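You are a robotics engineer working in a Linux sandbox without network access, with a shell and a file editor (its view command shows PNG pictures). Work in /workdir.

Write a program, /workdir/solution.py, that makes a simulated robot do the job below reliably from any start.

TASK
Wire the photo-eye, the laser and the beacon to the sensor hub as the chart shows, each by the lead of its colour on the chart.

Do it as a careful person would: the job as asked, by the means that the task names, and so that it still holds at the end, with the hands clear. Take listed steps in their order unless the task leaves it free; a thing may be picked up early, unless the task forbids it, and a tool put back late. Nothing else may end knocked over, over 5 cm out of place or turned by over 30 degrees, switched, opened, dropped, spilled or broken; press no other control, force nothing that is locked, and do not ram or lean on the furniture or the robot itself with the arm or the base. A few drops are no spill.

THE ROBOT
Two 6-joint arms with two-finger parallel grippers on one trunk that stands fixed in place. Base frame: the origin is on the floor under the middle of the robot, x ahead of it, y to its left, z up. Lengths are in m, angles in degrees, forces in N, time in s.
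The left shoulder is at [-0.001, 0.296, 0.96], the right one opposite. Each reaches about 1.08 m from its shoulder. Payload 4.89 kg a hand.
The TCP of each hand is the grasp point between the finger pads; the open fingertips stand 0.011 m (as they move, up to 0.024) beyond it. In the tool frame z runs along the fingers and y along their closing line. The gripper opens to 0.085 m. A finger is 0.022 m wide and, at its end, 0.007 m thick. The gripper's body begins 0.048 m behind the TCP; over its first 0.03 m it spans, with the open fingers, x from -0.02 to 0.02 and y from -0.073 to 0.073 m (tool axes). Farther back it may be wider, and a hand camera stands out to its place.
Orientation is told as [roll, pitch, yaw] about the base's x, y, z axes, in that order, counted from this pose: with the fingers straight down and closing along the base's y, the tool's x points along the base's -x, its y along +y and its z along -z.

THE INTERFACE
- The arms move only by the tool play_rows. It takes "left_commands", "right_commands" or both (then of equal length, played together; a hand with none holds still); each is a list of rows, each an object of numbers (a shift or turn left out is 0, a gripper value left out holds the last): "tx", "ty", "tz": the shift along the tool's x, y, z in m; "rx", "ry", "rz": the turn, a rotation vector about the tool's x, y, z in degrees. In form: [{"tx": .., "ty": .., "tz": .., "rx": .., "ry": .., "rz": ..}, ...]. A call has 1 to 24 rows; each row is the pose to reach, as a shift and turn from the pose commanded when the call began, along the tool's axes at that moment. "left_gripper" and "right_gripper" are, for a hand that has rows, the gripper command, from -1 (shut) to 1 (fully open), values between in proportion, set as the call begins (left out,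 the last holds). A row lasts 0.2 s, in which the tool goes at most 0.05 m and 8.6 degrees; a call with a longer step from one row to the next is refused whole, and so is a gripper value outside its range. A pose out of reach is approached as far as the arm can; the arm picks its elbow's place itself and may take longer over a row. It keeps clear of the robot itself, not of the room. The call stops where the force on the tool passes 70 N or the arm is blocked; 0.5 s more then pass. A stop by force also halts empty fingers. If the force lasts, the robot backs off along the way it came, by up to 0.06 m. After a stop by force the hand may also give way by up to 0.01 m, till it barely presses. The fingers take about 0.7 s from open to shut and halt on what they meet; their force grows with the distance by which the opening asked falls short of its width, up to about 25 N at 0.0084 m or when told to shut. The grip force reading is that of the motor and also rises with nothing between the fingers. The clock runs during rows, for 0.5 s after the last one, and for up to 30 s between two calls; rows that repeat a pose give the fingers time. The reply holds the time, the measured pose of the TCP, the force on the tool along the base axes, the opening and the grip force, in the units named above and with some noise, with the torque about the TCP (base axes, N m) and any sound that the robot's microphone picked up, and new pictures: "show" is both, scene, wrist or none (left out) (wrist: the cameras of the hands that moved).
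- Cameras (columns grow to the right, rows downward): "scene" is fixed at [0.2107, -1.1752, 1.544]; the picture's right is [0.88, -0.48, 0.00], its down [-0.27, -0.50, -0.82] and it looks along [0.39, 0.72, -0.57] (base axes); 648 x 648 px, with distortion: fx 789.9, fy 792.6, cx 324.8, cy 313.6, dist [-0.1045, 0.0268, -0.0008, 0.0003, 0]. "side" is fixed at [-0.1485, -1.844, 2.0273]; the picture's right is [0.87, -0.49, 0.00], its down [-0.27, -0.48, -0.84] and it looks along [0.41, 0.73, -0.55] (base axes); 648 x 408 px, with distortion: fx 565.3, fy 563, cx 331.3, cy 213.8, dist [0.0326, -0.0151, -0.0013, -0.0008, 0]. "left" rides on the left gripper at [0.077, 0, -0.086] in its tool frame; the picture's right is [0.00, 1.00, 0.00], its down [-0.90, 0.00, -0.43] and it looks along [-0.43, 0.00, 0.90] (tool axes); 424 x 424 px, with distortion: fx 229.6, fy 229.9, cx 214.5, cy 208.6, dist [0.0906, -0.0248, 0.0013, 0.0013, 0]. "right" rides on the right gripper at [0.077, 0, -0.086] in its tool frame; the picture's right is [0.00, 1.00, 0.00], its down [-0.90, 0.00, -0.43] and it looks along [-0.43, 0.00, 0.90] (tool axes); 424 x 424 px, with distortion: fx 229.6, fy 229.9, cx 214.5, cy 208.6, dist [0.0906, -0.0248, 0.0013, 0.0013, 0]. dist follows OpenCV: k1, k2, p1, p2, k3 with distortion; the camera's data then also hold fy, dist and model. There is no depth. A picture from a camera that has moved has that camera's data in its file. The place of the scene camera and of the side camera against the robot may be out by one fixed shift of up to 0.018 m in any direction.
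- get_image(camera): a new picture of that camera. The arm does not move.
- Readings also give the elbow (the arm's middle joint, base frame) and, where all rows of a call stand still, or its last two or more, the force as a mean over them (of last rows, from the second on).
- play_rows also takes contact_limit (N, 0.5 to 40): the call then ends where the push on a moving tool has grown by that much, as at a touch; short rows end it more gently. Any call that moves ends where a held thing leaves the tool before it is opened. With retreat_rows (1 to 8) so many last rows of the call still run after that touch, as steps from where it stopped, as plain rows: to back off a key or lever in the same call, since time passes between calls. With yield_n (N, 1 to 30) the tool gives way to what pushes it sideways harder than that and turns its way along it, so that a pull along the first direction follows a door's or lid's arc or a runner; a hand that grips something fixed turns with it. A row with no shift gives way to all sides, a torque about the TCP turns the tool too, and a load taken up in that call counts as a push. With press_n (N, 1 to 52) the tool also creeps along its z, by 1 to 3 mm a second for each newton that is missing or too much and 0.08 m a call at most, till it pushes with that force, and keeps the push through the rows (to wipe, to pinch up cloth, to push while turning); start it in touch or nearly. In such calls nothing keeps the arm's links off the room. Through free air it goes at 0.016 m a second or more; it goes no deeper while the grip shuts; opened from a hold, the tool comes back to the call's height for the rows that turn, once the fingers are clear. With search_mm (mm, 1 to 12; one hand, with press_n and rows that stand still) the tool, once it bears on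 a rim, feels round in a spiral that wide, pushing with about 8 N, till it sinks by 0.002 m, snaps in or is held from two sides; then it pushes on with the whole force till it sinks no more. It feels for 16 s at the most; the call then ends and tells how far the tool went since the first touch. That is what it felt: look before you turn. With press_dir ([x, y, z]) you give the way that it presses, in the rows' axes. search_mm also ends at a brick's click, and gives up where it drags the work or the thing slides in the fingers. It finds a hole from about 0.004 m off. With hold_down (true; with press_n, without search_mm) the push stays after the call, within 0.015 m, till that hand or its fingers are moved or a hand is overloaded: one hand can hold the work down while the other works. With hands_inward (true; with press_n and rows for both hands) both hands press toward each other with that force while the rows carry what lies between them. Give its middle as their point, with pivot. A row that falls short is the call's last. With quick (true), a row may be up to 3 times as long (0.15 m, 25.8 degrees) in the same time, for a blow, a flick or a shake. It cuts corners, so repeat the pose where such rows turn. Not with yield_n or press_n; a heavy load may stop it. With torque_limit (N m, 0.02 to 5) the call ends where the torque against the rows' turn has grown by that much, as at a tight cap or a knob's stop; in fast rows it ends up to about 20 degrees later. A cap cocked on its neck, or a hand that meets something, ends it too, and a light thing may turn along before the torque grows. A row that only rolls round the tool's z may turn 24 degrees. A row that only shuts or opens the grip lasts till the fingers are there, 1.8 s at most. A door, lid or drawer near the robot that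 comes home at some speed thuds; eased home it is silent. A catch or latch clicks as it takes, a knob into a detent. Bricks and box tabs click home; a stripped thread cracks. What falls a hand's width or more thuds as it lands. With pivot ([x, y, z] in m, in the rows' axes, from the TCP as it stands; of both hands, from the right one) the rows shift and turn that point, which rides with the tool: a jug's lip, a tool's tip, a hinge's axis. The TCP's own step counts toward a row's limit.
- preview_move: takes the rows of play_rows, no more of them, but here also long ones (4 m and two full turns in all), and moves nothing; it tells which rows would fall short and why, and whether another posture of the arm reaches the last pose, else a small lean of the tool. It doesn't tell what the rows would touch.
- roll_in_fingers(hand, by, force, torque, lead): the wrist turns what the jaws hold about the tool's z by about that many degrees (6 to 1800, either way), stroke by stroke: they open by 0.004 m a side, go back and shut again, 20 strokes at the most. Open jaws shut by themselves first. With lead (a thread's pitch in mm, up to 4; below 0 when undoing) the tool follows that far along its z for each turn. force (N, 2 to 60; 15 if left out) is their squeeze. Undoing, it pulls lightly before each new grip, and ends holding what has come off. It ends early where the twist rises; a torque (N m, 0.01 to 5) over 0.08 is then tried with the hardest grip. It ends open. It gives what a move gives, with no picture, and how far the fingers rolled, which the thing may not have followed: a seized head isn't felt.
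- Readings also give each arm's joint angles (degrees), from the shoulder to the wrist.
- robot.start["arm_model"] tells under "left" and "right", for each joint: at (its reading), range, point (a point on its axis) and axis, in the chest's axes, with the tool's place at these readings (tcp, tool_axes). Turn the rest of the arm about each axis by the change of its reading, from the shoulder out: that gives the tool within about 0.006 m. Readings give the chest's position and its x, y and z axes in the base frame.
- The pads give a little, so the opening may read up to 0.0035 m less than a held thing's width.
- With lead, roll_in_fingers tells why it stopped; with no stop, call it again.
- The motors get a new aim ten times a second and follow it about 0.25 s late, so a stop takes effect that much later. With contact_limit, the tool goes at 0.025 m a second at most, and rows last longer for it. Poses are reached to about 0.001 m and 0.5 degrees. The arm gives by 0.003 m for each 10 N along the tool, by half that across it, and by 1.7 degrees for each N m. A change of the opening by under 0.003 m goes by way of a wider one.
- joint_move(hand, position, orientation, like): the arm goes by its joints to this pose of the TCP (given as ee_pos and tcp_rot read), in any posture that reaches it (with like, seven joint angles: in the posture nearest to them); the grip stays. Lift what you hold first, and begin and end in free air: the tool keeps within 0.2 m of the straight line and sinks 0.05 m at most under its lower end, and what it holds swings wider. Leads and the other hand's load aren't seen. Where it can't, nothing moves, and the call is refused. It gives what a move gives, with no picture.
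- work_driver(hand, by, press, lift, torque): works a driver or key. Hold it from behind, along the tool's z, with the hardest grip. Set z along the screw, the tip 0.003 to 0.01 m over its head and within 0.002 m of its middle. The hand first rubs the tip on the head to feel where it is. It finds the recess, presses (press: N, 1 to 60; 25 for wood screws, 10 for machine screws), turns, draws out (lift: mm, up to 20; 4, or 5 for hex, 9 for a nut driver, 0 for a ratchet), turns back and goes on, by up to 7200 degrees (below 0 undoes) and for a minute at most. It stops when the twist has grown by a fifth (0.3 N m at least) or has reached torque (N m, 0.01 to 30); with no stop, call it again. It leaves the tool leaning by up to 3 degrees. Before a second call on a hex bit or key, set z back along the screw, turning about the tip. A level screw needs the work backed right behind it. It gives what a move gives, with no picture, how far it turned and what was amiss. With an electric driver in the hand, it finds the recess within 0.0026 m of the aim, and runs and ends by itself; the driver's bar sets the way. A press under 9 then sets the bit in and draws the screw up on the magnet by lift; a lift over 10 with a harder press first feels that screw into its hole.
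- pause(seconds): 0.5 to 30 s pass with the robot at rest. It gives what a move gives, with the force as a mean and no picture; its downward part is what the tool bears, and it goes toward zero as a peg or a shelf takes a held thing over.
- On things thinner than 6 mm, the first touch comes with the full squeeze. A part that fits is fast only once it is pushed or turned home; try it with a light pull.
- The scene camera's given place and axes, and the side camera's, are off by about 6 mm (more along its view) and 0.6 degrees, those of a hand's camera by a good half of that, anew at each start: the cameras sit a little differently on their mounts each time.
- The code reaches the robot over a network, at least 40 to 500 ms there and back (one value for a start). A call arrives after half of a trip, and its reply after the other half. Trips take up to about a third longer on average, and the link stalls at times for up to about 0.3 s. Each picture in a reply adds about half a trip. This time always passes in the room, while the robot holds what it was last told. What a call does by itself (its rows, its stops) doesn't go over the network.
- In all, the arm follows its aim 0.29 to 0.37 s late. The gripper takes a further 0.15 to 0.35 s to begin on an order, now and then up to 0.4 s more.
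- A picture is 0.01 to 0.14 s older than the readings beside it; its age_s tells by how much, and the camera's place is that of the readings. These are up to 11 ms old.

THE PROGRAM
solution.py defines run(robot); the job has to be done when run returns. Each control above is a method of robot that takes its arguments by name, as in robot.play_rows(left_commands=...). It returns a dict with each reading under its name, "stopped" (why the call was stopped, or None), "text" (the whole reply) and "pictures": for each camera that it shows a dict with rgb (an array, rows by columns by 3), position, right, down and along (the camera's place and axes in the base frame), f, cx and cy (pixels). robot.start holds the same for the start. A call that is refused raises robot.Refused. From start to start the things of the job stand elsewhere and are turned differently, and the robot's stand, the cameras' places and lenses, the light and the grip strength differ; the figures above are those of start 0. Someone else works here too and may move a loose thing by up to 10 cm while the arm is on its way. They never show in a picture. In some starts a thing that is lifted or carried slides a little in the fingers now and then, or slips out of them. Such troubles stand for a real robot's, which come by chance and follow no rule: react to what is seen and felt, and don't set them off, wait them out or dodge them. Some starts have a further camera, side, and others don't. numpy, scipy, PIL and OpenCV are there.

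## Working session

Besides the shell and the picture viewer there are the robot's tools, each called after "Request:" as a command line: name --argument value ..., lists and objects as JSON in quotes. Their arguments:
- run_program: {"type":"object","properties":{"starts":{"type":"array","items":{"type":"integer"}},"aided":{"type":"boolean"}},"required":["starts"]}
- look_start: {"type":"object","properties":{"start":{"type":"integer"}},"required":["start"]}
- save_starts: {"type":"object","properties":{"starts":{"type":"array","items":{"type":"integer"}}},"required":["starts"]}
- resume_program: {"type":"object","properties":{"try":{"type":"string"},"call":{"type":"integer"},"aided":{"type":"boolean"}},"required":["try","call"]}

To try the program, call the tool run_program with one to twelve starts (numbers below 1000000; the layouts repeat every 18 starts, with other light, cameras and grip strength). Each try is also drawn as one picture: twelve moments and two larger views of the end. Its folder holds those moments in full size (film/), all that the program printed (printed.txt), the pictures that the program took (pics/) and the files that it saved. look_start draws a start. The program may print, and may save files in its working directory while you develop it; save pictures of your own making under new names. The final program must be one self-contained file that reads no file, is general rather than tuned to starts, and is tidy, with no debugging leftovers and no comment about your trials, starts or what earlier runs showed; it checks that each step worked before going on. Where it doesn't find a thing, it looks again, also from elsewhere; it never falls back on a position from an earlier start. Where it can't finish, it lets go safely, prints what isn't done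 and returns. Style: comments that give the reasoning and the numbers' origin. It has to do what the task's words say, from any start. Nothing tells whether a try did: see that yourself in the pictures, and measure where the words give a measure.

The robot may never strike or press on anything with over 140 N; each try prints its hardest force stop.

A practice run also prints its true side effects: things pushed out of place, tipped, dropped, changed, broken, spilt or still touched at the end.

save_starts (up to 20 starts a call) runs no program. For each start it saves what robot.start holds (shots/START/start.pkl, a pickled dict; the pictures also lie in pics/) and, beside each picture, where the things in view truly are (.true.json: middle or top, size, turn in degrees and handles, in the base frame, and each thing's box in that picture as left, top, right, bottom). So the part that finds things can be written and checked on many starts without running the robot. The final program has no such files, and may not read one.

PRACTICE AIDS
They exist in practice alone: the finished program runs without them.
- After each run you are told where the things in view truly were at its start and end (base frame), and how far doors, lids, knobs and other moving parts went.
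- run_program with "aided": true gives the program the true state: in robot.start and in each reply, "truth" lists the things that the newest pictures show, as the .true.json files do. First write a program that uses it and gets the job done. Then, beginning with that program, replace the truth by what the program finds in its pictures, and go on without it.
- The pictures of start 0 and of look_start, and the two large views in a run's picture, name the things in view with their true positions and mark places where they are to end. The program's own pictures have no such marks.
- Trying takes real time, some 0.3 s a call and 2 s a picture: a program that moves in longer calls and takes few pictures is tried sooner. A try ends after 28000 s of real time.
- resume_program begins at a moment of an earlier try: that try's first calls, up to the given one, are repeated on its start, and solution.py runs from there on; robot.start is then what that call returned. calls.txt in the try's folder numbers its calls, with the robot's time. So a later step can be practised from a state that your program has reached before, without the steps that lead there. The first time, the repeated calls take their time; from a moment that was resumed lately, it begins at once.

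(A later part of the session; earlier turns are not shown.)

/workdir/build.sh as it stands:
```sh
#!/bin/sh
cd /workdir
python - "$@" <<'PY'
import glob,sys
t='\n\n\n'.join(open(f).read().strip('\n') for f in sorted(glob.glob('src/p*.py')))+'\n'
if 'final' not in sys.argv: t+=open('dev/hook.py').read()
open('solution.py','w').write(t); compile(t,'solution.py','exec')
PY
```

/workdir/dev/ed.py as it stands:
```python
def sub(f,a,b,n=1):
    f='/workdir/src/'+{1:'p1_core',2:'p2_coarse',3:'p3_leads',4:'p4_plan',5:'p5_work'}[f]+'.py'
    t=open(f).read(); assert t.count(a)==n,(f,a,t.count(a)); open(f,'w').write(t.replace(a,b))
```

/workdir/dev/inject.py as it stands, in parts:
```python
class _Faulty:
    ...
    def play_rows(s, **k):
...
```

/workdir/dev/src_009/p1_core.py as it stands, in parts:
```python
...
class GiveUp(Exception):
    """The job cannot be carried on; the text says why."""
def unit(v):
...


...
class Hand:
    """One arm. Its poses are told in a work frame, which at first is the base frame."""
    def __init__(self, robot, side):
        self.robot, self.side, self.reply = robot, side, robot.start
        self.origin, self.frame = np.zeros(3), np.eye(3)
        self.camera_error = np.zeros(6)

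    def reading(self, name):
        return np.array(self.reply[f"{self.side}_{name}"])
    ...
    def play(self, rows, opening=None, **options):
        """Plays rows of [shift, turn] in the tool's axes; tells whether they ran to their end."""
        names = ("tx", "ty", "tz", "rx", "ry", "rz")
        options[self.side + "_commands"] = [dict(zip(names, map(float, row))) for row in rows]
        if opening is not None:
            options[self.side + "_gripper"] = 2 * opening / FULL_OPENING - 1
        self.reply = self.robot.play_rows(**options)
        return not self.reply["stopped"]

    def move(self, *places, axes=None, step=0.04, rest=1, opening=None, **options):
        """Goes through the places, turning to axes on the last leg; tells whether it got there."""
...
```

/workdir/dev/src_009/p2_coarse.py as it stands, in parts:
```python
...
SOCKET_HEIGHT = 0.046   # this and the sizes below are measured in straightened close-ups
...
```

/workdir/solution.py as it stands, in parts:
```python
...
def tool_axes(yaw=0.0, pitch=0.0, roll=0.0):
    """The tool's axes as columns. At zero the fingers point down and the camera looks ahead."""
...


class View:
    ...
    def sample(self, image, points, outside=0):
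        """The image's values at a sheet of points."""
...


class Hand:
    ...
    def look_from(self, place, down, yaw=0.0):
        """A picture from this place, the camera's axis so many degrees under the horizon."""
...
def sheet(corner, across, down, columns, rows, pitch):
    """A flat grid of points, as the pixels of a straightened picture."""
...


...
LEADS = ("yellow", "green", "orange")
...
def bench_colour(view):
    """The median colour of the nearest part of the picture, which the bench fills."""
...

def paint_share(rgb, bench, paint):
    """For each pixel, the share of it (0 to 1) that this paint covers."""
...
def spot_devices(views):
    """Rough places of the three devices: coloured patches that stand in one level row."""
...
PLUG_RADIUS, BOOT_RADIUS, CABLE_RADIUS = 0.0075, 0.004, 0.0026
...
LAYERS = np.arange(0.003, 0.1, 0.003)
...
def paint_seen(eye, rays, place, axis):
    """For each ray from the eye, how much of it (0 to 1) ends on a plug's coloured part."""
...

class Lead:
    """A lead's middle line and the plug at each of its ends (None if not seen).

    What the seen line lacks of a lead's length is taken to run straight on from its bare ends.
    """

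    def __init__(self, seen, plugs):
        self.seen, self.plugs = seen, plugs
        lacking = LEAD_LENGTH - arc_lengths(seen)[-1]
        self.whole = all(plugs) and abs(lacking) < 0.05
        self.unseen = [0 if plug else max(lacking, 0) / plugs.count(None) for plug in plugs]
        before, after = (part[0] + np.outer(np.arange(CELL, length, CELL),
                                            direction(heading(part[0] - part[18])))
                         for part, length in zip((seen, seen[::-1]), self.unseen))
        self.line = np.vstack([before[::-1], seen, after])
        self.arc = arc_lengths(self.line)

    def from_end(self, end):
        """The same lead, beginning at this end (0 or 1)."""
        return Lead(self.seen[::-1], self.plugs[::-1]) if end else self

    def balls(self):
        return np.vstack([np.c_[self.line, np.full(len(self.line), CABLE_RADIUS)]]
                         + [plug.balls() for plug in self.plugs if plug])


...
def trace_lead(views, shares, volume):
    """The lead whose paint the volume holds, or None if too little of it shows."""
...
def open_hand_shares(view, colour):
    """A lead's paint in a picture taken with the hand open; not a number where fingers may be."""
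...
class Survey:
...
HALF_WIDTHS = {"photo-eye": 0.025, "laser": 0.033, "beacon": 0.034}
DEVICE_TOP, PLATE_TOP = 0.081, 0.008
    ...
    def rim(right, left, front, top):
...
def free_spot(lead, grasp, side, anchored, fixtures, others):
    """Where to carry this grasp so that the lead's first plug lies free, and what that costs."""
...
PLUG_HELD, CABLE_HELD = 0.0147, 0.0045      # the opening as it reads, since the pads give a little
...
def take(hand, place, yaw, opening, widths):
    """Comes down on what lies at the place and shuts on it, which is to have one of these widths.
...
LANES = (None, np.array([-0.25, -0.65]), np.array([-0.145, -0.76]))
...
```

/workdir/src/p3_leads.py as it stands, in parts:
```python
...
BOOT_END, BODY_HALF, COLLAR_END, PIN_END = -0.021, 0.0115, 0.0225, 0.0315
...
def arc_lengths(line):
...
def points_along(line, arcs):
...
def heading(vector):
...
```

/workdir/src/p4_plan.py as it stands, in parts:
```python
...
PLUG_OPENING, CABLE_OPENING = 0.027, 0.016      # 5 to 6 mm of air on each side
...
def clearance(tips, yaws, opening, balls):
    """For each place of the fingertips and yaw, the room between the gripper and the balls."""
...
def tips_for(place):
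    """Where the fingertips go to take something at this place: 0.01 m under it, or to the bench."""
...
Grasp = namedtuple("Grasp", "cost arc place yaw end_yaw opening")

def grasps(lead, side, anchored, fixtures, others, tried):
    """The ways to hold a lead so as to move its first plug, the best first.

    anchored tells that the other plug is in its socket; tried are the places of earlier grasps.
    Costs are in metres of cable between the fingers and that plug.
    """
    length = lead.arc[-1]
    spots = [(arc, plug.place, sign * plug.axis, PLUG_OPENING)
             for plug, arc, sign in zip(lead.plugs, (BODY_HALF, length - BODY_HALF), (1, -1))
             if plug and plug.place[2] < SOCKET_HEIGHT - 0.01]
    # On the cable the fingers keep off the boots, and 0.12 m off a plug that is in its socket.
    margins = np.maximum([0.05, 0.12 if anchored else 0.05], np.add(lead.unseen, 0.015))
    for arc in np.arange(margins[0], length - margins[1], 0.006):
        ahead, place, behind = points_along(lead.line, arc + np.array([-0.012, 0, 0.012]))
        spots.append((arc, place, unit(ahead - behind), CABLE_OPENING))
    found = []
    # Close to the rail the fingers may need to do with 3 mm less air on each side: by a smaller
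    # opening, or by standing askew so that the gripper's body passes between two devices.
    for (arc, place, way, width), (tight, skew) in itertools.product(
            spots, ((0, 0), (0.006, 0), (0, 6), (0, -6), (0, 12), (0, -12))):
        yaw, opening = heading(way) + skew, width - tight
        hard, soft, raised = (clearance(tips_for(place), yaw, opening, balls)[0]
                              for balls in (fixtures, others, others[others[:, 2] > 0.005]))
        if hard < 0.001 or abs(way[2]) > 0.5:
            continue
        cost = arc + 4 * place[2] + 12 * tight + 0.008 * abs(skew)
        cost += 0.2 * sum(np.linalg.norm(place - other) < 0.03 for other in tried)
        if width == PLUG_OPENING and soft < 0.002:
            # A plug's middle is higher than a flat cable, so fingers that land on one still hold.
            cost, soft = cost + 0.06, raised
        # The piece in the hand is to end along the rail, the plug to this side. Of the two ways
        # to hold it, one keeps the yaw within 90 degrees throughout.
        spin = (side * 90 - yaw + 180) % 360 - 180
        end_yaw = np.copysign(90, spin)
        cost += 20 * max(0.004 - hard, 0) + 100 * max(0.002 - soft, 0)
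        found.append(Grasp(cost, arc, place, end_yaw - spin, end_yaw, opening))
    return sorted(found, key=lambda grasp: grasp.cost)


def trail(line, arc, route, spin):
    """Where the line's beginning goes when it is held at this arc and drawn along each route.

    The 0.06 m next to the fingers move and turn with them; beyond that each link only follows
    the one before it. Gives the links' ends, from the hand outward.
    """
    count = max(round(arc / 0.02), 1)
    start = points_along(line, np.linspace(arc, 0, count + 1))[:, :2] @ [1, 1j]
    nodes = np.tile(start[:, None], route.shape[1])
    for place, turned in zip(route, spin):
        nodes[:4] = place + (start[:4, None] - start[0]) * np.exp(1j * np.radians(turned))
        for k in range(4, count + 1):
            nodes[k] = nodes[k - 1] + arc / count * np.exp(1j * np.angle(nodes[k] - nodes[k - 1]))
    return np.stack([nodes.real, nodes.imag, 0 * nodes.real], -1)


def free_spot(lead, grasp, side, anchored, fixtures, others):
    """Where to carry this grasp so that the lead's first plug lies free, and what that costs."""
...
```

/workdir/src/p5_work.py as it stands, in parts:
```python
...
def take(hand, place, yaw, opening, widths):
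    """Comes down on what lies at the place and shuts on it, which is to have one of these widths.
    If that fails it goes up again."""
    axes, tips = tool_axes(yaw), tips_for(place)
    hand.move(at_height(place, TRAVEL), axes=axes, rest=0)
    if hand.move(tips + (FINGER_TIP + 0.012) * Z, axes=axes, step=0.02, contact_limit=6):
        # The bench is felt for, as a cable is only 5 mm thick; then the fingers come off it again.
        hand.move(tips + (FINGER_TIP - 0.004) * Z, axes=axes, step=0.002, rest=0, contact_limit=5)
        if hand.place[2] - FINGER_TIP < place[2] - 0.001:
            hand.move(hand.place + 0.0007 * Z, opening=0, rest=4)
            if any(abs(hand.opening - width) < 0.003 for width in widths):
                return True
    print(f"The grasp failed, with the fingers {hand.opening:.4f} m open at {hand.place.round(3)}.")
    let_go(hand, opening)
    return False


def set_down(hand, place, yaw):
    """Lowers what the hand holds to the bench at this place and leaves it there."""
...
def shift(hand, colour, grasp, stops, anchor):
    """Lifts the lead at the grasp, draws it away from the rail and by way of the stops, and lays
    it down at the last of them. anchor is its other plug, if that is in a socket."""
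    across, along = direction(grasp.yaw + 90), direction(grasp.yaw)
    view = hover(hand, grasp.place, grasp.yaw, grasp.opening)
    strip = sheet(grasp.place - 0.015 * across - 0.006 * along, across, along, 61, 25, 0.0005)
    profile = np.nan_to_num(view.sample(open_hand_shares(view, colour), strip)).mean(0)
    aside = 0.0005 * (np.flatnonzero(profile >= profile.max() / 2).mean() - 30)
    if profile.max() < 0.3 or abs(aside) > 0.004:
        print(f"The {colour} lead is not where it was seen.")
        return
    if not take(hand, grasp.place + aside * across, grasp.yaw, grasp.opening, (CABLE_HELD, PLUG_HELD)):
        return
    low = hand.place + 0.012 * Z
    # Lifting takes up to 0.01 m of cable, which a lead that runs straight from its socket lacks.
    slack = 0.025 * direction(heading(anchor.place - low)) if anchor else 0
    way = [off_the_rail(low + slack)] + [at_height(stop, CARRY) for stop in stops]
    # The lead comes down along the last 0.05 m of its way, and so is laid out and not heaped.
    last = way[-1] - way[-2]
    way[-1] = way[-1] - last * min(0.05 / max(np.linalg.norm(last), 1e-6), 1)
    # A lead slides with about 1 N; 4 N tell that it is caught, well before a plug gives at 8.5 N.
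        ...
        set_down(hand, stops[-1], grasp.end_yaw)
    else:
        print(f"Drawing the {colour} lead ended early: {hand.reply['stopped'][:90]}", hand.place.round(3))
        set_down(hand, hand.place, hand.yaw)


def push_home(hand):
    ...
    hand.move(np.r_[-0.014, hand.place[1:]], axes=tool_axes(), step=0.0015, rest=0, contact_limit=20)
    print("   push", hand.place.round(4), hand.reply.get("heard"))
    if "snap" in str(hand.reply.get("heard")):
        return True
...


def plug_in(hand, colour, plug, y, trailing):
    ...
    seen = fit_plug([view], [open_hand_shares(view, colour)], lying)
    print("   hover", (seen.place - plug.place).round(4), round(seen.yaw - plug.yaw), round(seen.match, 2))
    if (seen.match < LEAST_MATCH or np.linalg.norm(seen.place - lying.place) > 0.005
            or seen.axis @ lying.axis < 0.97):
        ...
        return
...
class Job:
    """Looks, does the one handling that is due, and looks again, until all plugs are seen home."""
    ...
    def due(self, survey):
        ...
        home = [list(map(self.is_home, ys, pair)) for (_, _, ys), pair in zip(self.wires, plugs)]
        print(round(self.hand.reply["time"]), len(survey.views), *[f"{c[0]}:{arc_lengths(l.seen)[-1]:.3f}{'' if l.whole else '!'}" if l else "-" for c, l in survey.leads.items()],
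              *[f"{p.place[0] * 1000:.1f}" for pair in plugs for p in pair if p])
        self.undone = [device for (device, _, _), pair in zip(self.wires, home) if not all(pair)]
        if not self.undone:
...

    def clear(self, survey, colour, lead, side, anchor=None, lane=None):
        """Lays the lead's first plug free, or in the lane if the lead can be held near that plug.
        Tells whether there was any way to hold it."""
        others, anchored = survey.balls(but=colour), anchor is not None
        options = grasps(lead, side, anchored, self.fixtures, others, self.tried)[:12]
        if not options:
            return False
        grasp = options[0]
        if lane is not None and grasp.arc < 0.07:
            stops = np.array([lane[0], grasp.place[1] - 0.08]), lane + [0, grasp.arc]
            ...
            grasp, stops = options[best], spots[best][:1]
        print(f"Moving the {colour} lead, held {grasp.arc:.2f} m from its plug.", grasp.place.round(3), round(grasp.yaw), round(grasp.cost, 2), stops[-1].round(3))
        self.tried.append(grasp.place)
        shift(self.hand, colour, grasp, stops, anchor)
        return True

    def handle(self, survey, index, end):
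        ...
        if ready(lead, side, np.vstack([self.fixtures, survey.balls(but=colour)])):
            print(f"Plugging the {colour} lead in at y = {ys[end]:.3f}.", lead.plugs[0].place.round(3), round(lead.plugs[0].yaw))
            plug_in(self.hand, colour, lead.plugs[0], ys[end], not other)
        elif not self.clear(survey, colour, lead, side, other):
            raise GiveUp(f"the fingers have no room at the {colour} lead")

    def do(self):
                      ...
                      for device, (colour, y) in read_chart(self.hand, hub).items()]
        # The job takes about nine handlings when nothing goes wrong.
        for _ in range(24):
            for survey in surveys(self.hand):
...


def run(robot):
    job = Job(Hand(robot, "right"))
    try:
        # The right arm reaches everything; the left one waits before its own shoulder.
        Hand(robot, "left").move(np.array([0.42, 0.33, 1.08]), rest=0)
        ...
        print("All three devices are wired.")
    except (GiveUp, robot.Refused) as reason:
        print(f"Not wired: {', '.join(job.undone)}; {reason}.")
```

```bash
cd /workdir/dev && python - <<'EOF'
from ed import sub
import re
t=open('/workdir/src/p4_plan.py').read()
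a=t.index('def grasps('); b=t.index('def trail(')
t=t[:a]+'''# Close to the rail the fingers may need to do with 3 mm less air on each side: by a smaller
# opening, or by standing some degrees askew, so that the gripper passes between two devices.
STANCES = ((0, 0), (0.006, 0), (0, 6), (0, -6), (0, 12), (0, -12))


def holds(lead, anchored):
    """Where a lead can be held: the arc, the place, the way it runs there, and the opening."""
    length = lead.arc[-1]
    for plug, arc, sign in zip(lead.plugs, (BODY_HALF, length - BODY_HALF), (1, -1)):
        if plug and plug.place[2] < SOCKET_HEIGHT - 0.01:
            yield arc, plug.place, sign * plug.axis, PLUG_OPENING
    # On the cable the fingers keep off the boots, and 0.12 m off a plug that is in its socket.
    margins = np.maximum([0.05, 0.12 if anchored else 0.05], np.add(lead.unseen, 0.015))
    for arc in np.arange(margins[0], length - margins[1], 0.006):
        ahead, place, behind = points_along(lead.line, arc + np.array([-0.012, 0, 0.012]))
        yield arc, place, unit(ahead - behind), CABLE_OPENING


def grasps(lead, side, anchored, fixtures, others, tried):
    """The ways to hold a lead so as to move its first plug, the best first.

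    anchored tells that the other plug is in its socket; tried are the places of earlier grasps.
    Costs are in metres of cable between the fingers and that plug.
    """
    found = []
    for arc, place, way, width in holds(lead, anchored):
        here = []
        for tight, skew in STANCES:
            yaw, opening = heading(way) + skew, width - tight
            hard, soft, raised = (clearance(tips_for(place), yaw, opening, balls)[0]
                                  for balls in (fixtures, others, others[others[:, 2] > 0.005]))
            if hard < 0.001 or abs(way[2]) > 0.5:
                continue
            cost = arc + 4 * place[2] + 12 * tight + 0.008 * abs(skew)
            cost += 0.2 * sum(np.linalg.norm(place - other) < 0.03 for other in tried)
            if width == PLUG_OPENING and soft < 0.002:
                # A plug's middle is higher than a flat cable, so fingers that land on one hold it.
                cost, soft = cost + 0.06, raised
            cost += 20 * max(0.004 - hard, 0) + 100 * max(0.002 - soft, 0)
            # The piece in the hand is to end along the rail, the plug to this side. Of the two
            # ways to hold it, one keeps the yaw within 90 degrees throughout.
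            spin = (side * 90 - yaw + 180) % 360 - 180
            end_yaw = np.copysign(90, spin)
            here.append(Grasp(cost, arc, place, end_yaw - spin, end_yaw, opening))
        found += sorted(here, key=lambda grasp: grasp.cost)[:1]
    return sorted(found, key=lambda grasp: grasp.cost)


'''+t[b:]
open('/workdir/src/p4_plan.py','w').write(t)

# ---- work part: remove the development prints, add the safe way out
sub(5,'''    print("   push", hand.place.round(4), hand.reply.get("heard"))\n''','')
sub(5,'''    print("   hover", (seen.place - plug.place).round(4), round(seen.yaw - plug.yaw), round(seen.match, 2))\n''','')
t=open('/workdir/src/p5_work.py').read()
a=t.index('        print(round(self.hand.reply["time"])'); b=t.index('        self.undone = [device for')
open('/workdir/src/p5_work.py','w').write(t[:a]+t[b:])
sub(5,'''    print(f"The grasp failed, with the fingers {hand.opening:.4f} m open at {hand.place.round(3)}.")''','''    print("The grasp failed.")''')
sub(5,'''        print(f"Drawing the {colour} lead ended early: {hand.reply['stopped'][:90]}", hand.place.round(3))''','''        print(f"The {colour} lead caught on something or slipped out of the fingers.")''')
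sub(5,'''        print(f"Moving the {colour} lead, held {grasp.arc:.2f} m from its plug.", grasp.place.round(3), round(grasp.yaw), round(grasp.cost, 2), stops[-1].round(3))''','''        print(f"Moving the {colour} lead.")''')
sub(5,'''            print(f"Plugging the {colour} lead in at y = {ys[end]:.3f}.", lead.plugs[0].place.round(3), round(lead.plugs[0].yaw))''','''            print(f"Plugging the {colour} lead into its {('left', 'right')[end]} socket.")''')
sub(5,'''        """Lays the lead's first plug free, or in the lane if the lead can be held near that plug.
        Tells whether there was any way to hold it."""''','''        """Lays the lead's first plug free, or in the lane if the lead can be held near that plug."""''')
sub(5,'''        if not options:
            return False
''','''        if not options:
            print(f"The fingers have no room at the {colour} lead.")
            return
''')
sub(5,'''        shift(self.hand, colour, grasp, stops, anchor)
        return True
''','''        shift(self.hand, colour, grasp, stops, anchor)
''')
sub(5,'''        elif not self.clear(survey, colour, lead, side, other):
            raise GiveUp(f"the fingers have no room at the {colour} lead")
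''','''        else:
            self.clear(survey, colour, lead, side, other)
''')
sub(5,'''        # The job takes about nine handlings when nothing goes wrong.
        for _ in range(24):''','''        # Six plugs and three leads to move make nine handlings; the rest is for second attempts.
        for _ in range(40):''')
sub(5,'''def run(robot):
    job = Job(Hand(robot, "right"))
''','''def run(robot):
    hand = Hand(robot, "right")
    job = Job(hand)
''')
sub(5,'''    except (GiveUp, robot.Refused) as reason:
        print(f"Not wired: {', '.join(job.undone)}; {reason}.")''','''    except (GiveUp, robot.Refused) as reason:
        print(f"Not wired: {', '.join(job.undone)}; {reason}.")
        if hand.shut:
            set_down(hand, hand.place, hand.yaw)
        hand.move(hand.place + 0.05 * Z, contact_limit=6)''')
sub(1,'''        self.camera_error = np.zeros(6)
''','''        self.camera_error = np.zeros(6)
        self.shut = False
''')
sub(1,'''        self.reply = self.robot.play_rows(**options)
''','''        self.reply = self.robot.play_rows(**options)
        if opening is not None:
            self.shut = opening == 0
''')
t=open('/workdir/src/p1_core.py').read()
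open('/workdir/src/p1_core.py','w').write('''"""Wires the photo-eye, the laser and the beacon to the sensor hub as the chart shows.

The right hand and its camera do all of it. They find the row of sockets, which gives the work
frame and the camera's mounting, and read the chart. Then the hand surveys the leads, does the one
handling that is due, and surveys again, until it sees all six plugs home. So each handling is
checked by the next survey, and one that failed is done anew from where things then lie.

Lengths are in m, angles in degrees and forces in N.
"""
'''+t)
EOF
cat > /workdir/dev/hook.py <<'EOF'



# ==== development recorder (not part of the final program)
import pickle as _pk, builtins as _b
_run = run; _lines = []
def print(*a): _lines.append(' '.join(map(str, a)))
_due = Job.due
def _due2(self, survey):
    plugs = [survey.plug_in(c, y) for _, c, ys in self.wires for y in ys]
    print(round(self.hand.reply["time"]), len(survey.views), *[f"{c[0]}:{arc_lengths(l.seen)[-1]:.3f}{'' if l.whole else '!'}" if l else "-" for c, l in survey.leads.items()],
          *[f"{p.place[0] * 1000:.1f}" for p in plugs if p])
    return _due(self, survey)
Job.due = _due2
_shift = shift
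def shift(hand, colour, grasp, stops, anchor):
    print('   shift', round(grasp.arc, 3), grasp.place.round(3), round(grasp.yaw), grasp.opening, round(grasp.cost, 2), stops[-1].round(3))
    _shift(hand, colour, grasp, stops, anchor)
_push = push_home
def push_home(hand):
    o = _push(hand); print('   push', o, hand.place.round(4), hand.reply.get('heard')); return o
_plug_in = plug_in
def plug_in(hand, colour, plug, y, trailing):
    print('   plug', plug.place.round(3), round(plug.yaw), round(y, 3)); _plug_in(hand, colour, plug, y, trailing)
class _Rec:
    def __init__(s, r): s._r = r; s.start = r.start; s.Refused = r.Refused; s.log = [('start', {}, r.start)]
    def __getattr__(s, n):
        f = getattr(s._r, n)
        def g(**k):
            o = f(**k); s.log.append((n, k, o)); return o
        return g
def run(robot):
    r = _Rec(robot)
    try: _run(r)
    finally:
        _pk.dump(r.log, open('log.pkl', 'wb')); open('full.txt', 'w').write('\n'.join(_lines) + '\n')
        _b.print(*[l.split()[0][:2] + l.split()[2][0] if l.split()[0] in ('Moving', 'Plugging', 'Pushing') else '[' + l[:42] + ']' for l in _lines if l[0].isupper()])
EOF
cd /workdir && ./build.sh final && awk 'length>104{print FILENAME": "FNR": "length}' src/*.py | wc -l && awk 'length>104' src/*.py; ./build.sh; cd dev; python t11.py
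```

```text
10
    cut = cv2.GaussianBlur(cv2.resize(np.float32(cut), (32, 32), interpolation=cv2.INTER_AREA), (0, 0), 1)
    return lambda place, axis: [(paint_seen(eye, rays, place, axis), seen) for eye, rays, seen in patches]
    score = ndimage.gaussian_filter(volume, 0.7, mode="nearest") * np.float32(1 - 2 * LAYERS)[:, None, None]
        self.leads = {colour: trace_lead(views, self.shares[colour], volumes[colour]) for colour in LEADS}
        corners = np.array([[0.06, right, top], [front, right, top], [front, left, top], [0.06, left, top]])
    obstacles = np.vstack([obstacles, np.c_[lead.line, np.full(len(lead.line), CABLE_RADIUS)][lead.arc > 0.1]])
    room = clearance(nodes[-1] - BODY_HALF * axis, heading(axis), PLUG_OPENING, np.vstack([fixtures, others]))
            spots = [free_spot(lead, option, side, anchored, self.fixtures, others) for option in options]
            self.clear(survey, colour, lead.from_end(np.argmin(lead.line[[0, -1], 1])), -1, lane=LANES[index])
        lead = lead.from_end(np.argmax(np.linalg.norm(ends - other.place, axis=1) if other else ends[:, 1]))
wave -0.011 0.015 [(array([0.002, 0.219, 0.007]), 91), (array([ 0.006, -0.216,  0.008]), -88)]
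-0.021 16 3
-0.024 44 0
-0.027 59 2
-0.03 60 0
-0.035 60 0
-0.04 60 0
```

```bash
cd /workdir && awk 'length>100{print FILENAME": "FNR": "$0}' src/*.py; which pyflakes pycodestyle flake8; python -c "import pyflakes" 
```

```text
src/p1_core.py: 73:         flat = cv2.undistortPoints(np.reshape(pixels, (-1, 1, 2)).astype(float), self.lens, self.dist)
src/p2_coarse.py: 49:             mask = paint_share(cv2.GaussianBlur(view.rgb, (0, 0), 1), bench_colour(view), paint) > 0.5
src/p2_coarse.py: 64:         if crooked < least and abs(along[1]) > 0.85 and gaps.min() > 0.05 and 0.3 < gaps.sum() < 0.7:
src/p2_coarse.py: 149:     """A letter cut to its box and brought to one size and contrast, to be compared by a dot product."""
src/p2_coarse.py: 152:     cut = cv2.GaussianBlur(cv2.resize(np.float32(cut), (32, 32), interpolation=cv2.INTER_AREA), (0, 0), 1)
src/p2_coarse.py: 160:     face = view.sample(view.rgb[..., 1], sheet(centre + [0, 0.013, 0.0105], -Y, -Z, 78, 63, 1 / 3000))
src/p2_coarse.py: 172:         devices = spot_devices([hand.look_from((x, y + side, 1.12), down) for side in (-0.08, 0.08)])
src/p2_coarse.py: 237:             # The words are parted by the widest gap; the letter is about as wide as the strip's half.
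src/p3_leads.py: 71:     return lambda place, axis: [(paint_seen(eye, rays, place, axis), seen) for eye, rays, seen in patches]
src/p3_leads.py: 129:     """For each lead, and each layer and cell of the map, how well all views show its paint there."""
src/p3_leads.py: 139:         mean = np.exp(np.nansum(np.log(seen + 0.06), 0) / np.maximum(sees.sum(0), 1)[..., None]) - 0.06
src/p3_leads.py: 162:                 length[k] = length[before[k]] + np.linalg.norm(points[k, :2] - points[before[k], :2])
src/p3_leads.py: 187:     score = ndimage.gaussian_filter(volume, 0.7, mode="nearest") * np.float32(1 - 2 * LAYERS)[:, None, None]
src/p3_leads.py: 220:         self.shares = {colour: [open_hand_shares(view, colour) for view in views] for colour in LEADS}
src/p3_leads.py: 222:         self.leads = {colour: trace_lead(views, self.shares[colour], volumes[colour]) for colour in LEADS}
src/p4_plan.py: 20:         corners = np.array([[0.06, right, top], [front, right, top], [front, left, top], [0.06, left, top]])
src/p4_plan.py: 24:     rims = [rim(y - HALF_WIDTHS[name], y + HALF_WIDTHS[name], 0, DEVICE_TOP) for name, y in own.items()]
src/p4_plan.py: 62:     obstacles = np.vstack([obstacles, np.c_[lead.line, np.full(len(lead.line), CABLE_RADIUS)][lead.arc > 0.1]])
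src/p4_plan.py: 143:     room = clearance(nodes[-1] - BODY_HALF * axis, heading(axis), PLUG_OPENING, np.vstack([fixtures, others]))
src/p5_work.py: 25:         stops = [((-0.34 - back, y, 0.36), 46) if (k + far_first) % 2 else ((-0.15 - back, y, 0.36), 70)
src/p5_work.py: 79:     if not take(hand, grasp.place + aside * across, grasp.yaw, grasp.opening, (CABLE_HELD, PLUG_HELD)):
src/p5_work.py: 99:     hand.move(np.r_[-0.014, hand.place[1:]], axes=tool_axes(), step=0.0015, rest=0, contact_limit=20)
src/p5_work.py: 199:         """Lays the lead's first plug free, or in the lane if the lead can be held near that plug."""
src/p5_work.py: 209:             spots = [free_spot(lead, option, side, anchored, self.fixtures, others) for option in options]
src/p5_work.py: 221:             self.clear(survey, colour, lead.from_end(np.argmin(lead.line[[0, -1], 1])), -1, lane=LANES[index])
src/p5_work.py: 233:         lead = lead.from_end(np.argmax(np.linalg.norm(ends - other.place, axis=1) if other else ends[:, 1]))which: no pyflakes in (/usr/local/sbin:/usr/local/bin:/usr/sbin:/usr/bin:/sbin:/bin)
which: no pycodestyle in (/usr/local/sbin:/usr/local/bin:/usr/sbin:/usr/bin:/sbin:/bin)
which: no flake8 in (/usr/local/sbin:/usr/local/bin:/usr/sbin:/usr/bin:/sbin:/bin)
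Traceback (most recent call last):
  File "<string>", line 1, in <module>
    import pyflakes
ModuleNotFoundError: No module named 'pyflakes'
```

```bash
cd /workdir/dev && python - <<'EOF'
from ed import sub
sub(1,'''        flat = cv2.undistortPoints(np.reshape(pixels, (-1, 1, 2)).astype(float), self.lens, self.dist)
''','''        pixels = np.reshape(pixels, (-1, 1, 2)).astype(float)
        flat = cv2.undistortPoints(pixels, self.lens, self.dist)
''')
sub(2,'''            mask = paint_share(cv2.GaussianBlur(view.rgb, (0, 0), 1), bench_colour(view), paint) > 0.5
''','''            smooth = cv2.GaussianBlur(view.rgb, (0, 0), 1)
            mask = paint_share(smooth, bench_colour(view), paint) > 0.5
''')
sub(2,'''        if crooked < least and abs(along[1]) > 0.85 and gaps.min() > 0.05 and 0.3 < gaps.sum() < 0.7:
''','''        # The rail runs across before the robot, and the outer devices are about 0.5 m apart.
        plausible = abs(along[1]) > 0.85 and gaps.min() > 0.05 and 0.3 < gaps.sum() < 0.7
        if plausible and crooked < least:
''')
sub(2,'''"""A letter cut to its box and brought to one size and contrast, to be compared by a dot product."""''','''"""A letter cut to its box and brought to one size and contrast, to compare by dot product."""''')
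sub(2,'''    cut = cv2.GaussianBlur(cv2.resize(np.float32(cut), (32, 32), interpolation=cv2.INTER_AREA), (0, 0), 1)
''','''    cut = cv2.resize(np.float32(cut), (32, 32), interpolation=cv2.INTER_AREA)
    cut = cv2.GaussianBlur(cut, (0, 0), 1)
''')
sub(2,'''    face = view.sample(view.rgb[..., 1], sheet(centre + [0, 0.013, 0.0105], -Y, -Z, 78, 63, 1 / 3000))
''','''    points = sheet(centre + [0, 0.013, 0.0105], -Y, -Z, 78, 63, 1 / 3000)
    face = view.sample(view.rgb[..., 1], points)
''')
sub(2,'''        devices = spot_devices([hand.look_from((x, y + side, 1.12), down) for side in (-0.08, 0.08)])
''','''        pair = [hand.look_from((x, y + side, 1.12), down) for side in (-0.08, 0.08)]
        devices = spot_devices(pair)
''')
sub(2,'''# The words are parted by the widest gap; the letter is about as wide as the strip's half.''','''# The widest gap parts the words; the letter is about half as wide as the strip is high.''')
sub(3,'''    return lambda place, axis: [(paint_seen(eye, rays, place, axis), seen) for eye, rays, seen in patches]
''','''    return lambda place, axis: [(paint_seen(eye, rays, place, axis), seen)
                                for eye, rays, seen in patches]
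''')
sub(3,'''"""For each lead, and each layer and cell of the map, how well all views show its paint there."""''','''"""For each lead, and each layer and cell of the map, how well the views show its paint."""''')
sub(3,'''        mean = np.exp(np.nansum(np.log(seen + 0.06), 0) / np.maximum(sees.sum(0), 1)[..., None]) - 0.06
''','''        count = np.maximum(sees.sum(0), 1)[..., None]
        mean = np.exp(np.nansum(np.log(seen + 0.06), 0) / count) - 0.06
''')
sub(3,'''                length[k] = length[before[k]] + np.linalg.norm(points[k, :2] - points[before[k], :2])
''','''                length[k] = length[before[k]] + np.hypot(*(points[k] - points[before[k]])[:2])
''')
sub(3,'''    score = ndimage.gaussian_filter(volume, 0.7, mode="nearest") * np.float32(1 - 2 * LAYERS)[:, None, None]
''','''    score = ndimage.gaussian_filter(volume, 0.7, mode="nearest")
    score *= np.float32(1 - 2 * LAYERS)[:, None, None]
''')
sub(3,'''        self.shares = {colour: [open_hand_shares(view, colour) for view in views] for colour in LEADS}
''','''        self.shares = {colour: [open_hand_shares(view, colour) for view in views]
                       for colour in LEADS}
''')
sub(3,'''        self.leads = {colour: trace_lead(views, self.shares[colour], volumes[colour]) for colour in LEADS}
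''','''        self.leads = {colour: trace_lead(views, self.shares[colour], volumes[colour])
                      for colour in LEADS}
''')
sub(4,'''        corners = np.array([[0.06, right, top], [front, right, top], [front, left, top], [0.06, left, top]])
''','''        corners = np.c_[[0.06, front, front, 0.06], [right, right, left, left], [top] * 4]
''')
sub(4,'''    rims = [rim(y - HALF_WIDTHS[name], y + HALF_WIDTHS[name], 0, DEVICE_TOP) for name, y in own.items()]
''','''    rims = [rim(y - HALF_WIDTHS[name], y + HALF_WIDTHS[name], 0, DEVICE_TOP)
            for name, y in own.items()]
''')
sub(4,'''    obstacles = np.vstack([obstacles, np.c_[lead.line, np.full(len(lead.line), CABLE_RADIUS)][lead.arc > 0.1]])
''','''    obstacles = np.vstack([obstacles, cable_balls(lead.line[lead.arc > 0.1])])
''')
sub(3,'''        return np.vstack([np.c_[self.line, np.full(len(self.line), CABLE_RADIUS)]]
                         + [plug.balls() for plug in self.plugs if plug])
''','''        return np.vstack([cable_balls(self.line)] + [plug.balls() for plug in self.plugs if plug])
''')
sub(3,'''class Lead:
''','''def cable_balls(line):
    return np.c_[line, np.full(len(line), CABLE_RADIUS)]


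class Lead:
''')
sub(4,'''    room = clearance(nodes[-1] - BODY_HALF * axis, heading(axis), PLUG_OPENING, np.vstack([fixtures, others]))
''','''    room = clearance(nodes[-1] - BODY_HALF * axis, heading(axis), PLUG_OPENING,
                     np.vstack([fixtures, others]))
''')
sub(5,'''        stops = [((-0.34 - back, y, 0.36), 46) if (k + far_first) % 2 else ((-0.15 - back, y, 0.36), 70)
                 for k, y in enumerate(ys)]
''','''        stops = [((-0.34 - back, y, 0.36), 46) if (k + far_first) % 2
                 else ((-0.15 - back, y, 0.36), 70) for k, y in enumerate(ys)]
''')
sub(5,'''    if not take(hand, grasp.place + aside * across, grasp.yaw, grasp.opening, (CABLE_HELD, PLUG_HELD)):
''','''    place = grasp.place + aside * across
    if not take(hand, place, grasp.yaw, grasp.opening, [CABLE_HELD, PLUG_HELD]):
''')
sub(5,'''    hand.move(np.r_[-0.014, hand.place[1:]], axes=tool_axes(), step=0.0015, rest=0, contact_limit=20)
''','''    deepest = np.r_[-0.014, hand.place[1:]]
    hand.move(deepest, axes=tool_axes(), step=0.0015, rest=0, contact_limit=20)
''')
sub(5,'''"""Lays the lead's first plug free, or in the lane if the lead can be held near that plug."""''','''"""Lays the lead's first plug free, or in the lane if the lead can be held near it."""''')
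sub(5,'''            spots = [free_spot(lead, option, side, anchored, self.fixtures, others) for option in options]
''','''            spots = [free_spot(lead, option, side, anchored, self.fixtures, others)
                     for option in options]
''')
sub(5,'''            self.clear(survey, colour, lead.from_end(np.argmin(lead.line[[0, -1], 1])), -1, lane=LANES[index])
''','''            lead = lead.from_end(np.argmin(lead.line[[0, -1], 1]))
            self.clear(survey, colour, lead, -1, lane=LANES[index])
''')
sub(5,'''        lead = lead.from_end(np.argmax(np.linalg.norm(ends - other.place, axis=1) if other else ends[:, 1]))
''','''        first = np.argmax(np.linalg.norm(ends - other.place, axis=1) if other else ends[:, 1])
        lead = lead.from_end(first)
''')
EOF
cd /workdir && awk 'length>100{print FILENAME": "FNR": "$0}' src/*.py; ./build.sh && tail -n 3 solution.py | cut -c1-80 && ls runs | tail -3; du -sh runs; df -h /workdir | tail -1
```

```text
    finally:
        _pk.dump(r.log, open('log.pkl', 'wb')); open('full.txt', 'w').write('\n'
        _b.print(*[l.split()[0][:2] + l.split()[2][0] if l.split()[0] in ('Movin
011_start246
011_start248
011_start250
3.9G	runs
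/dev/vda        252G  5.5G   76G   7% /
```

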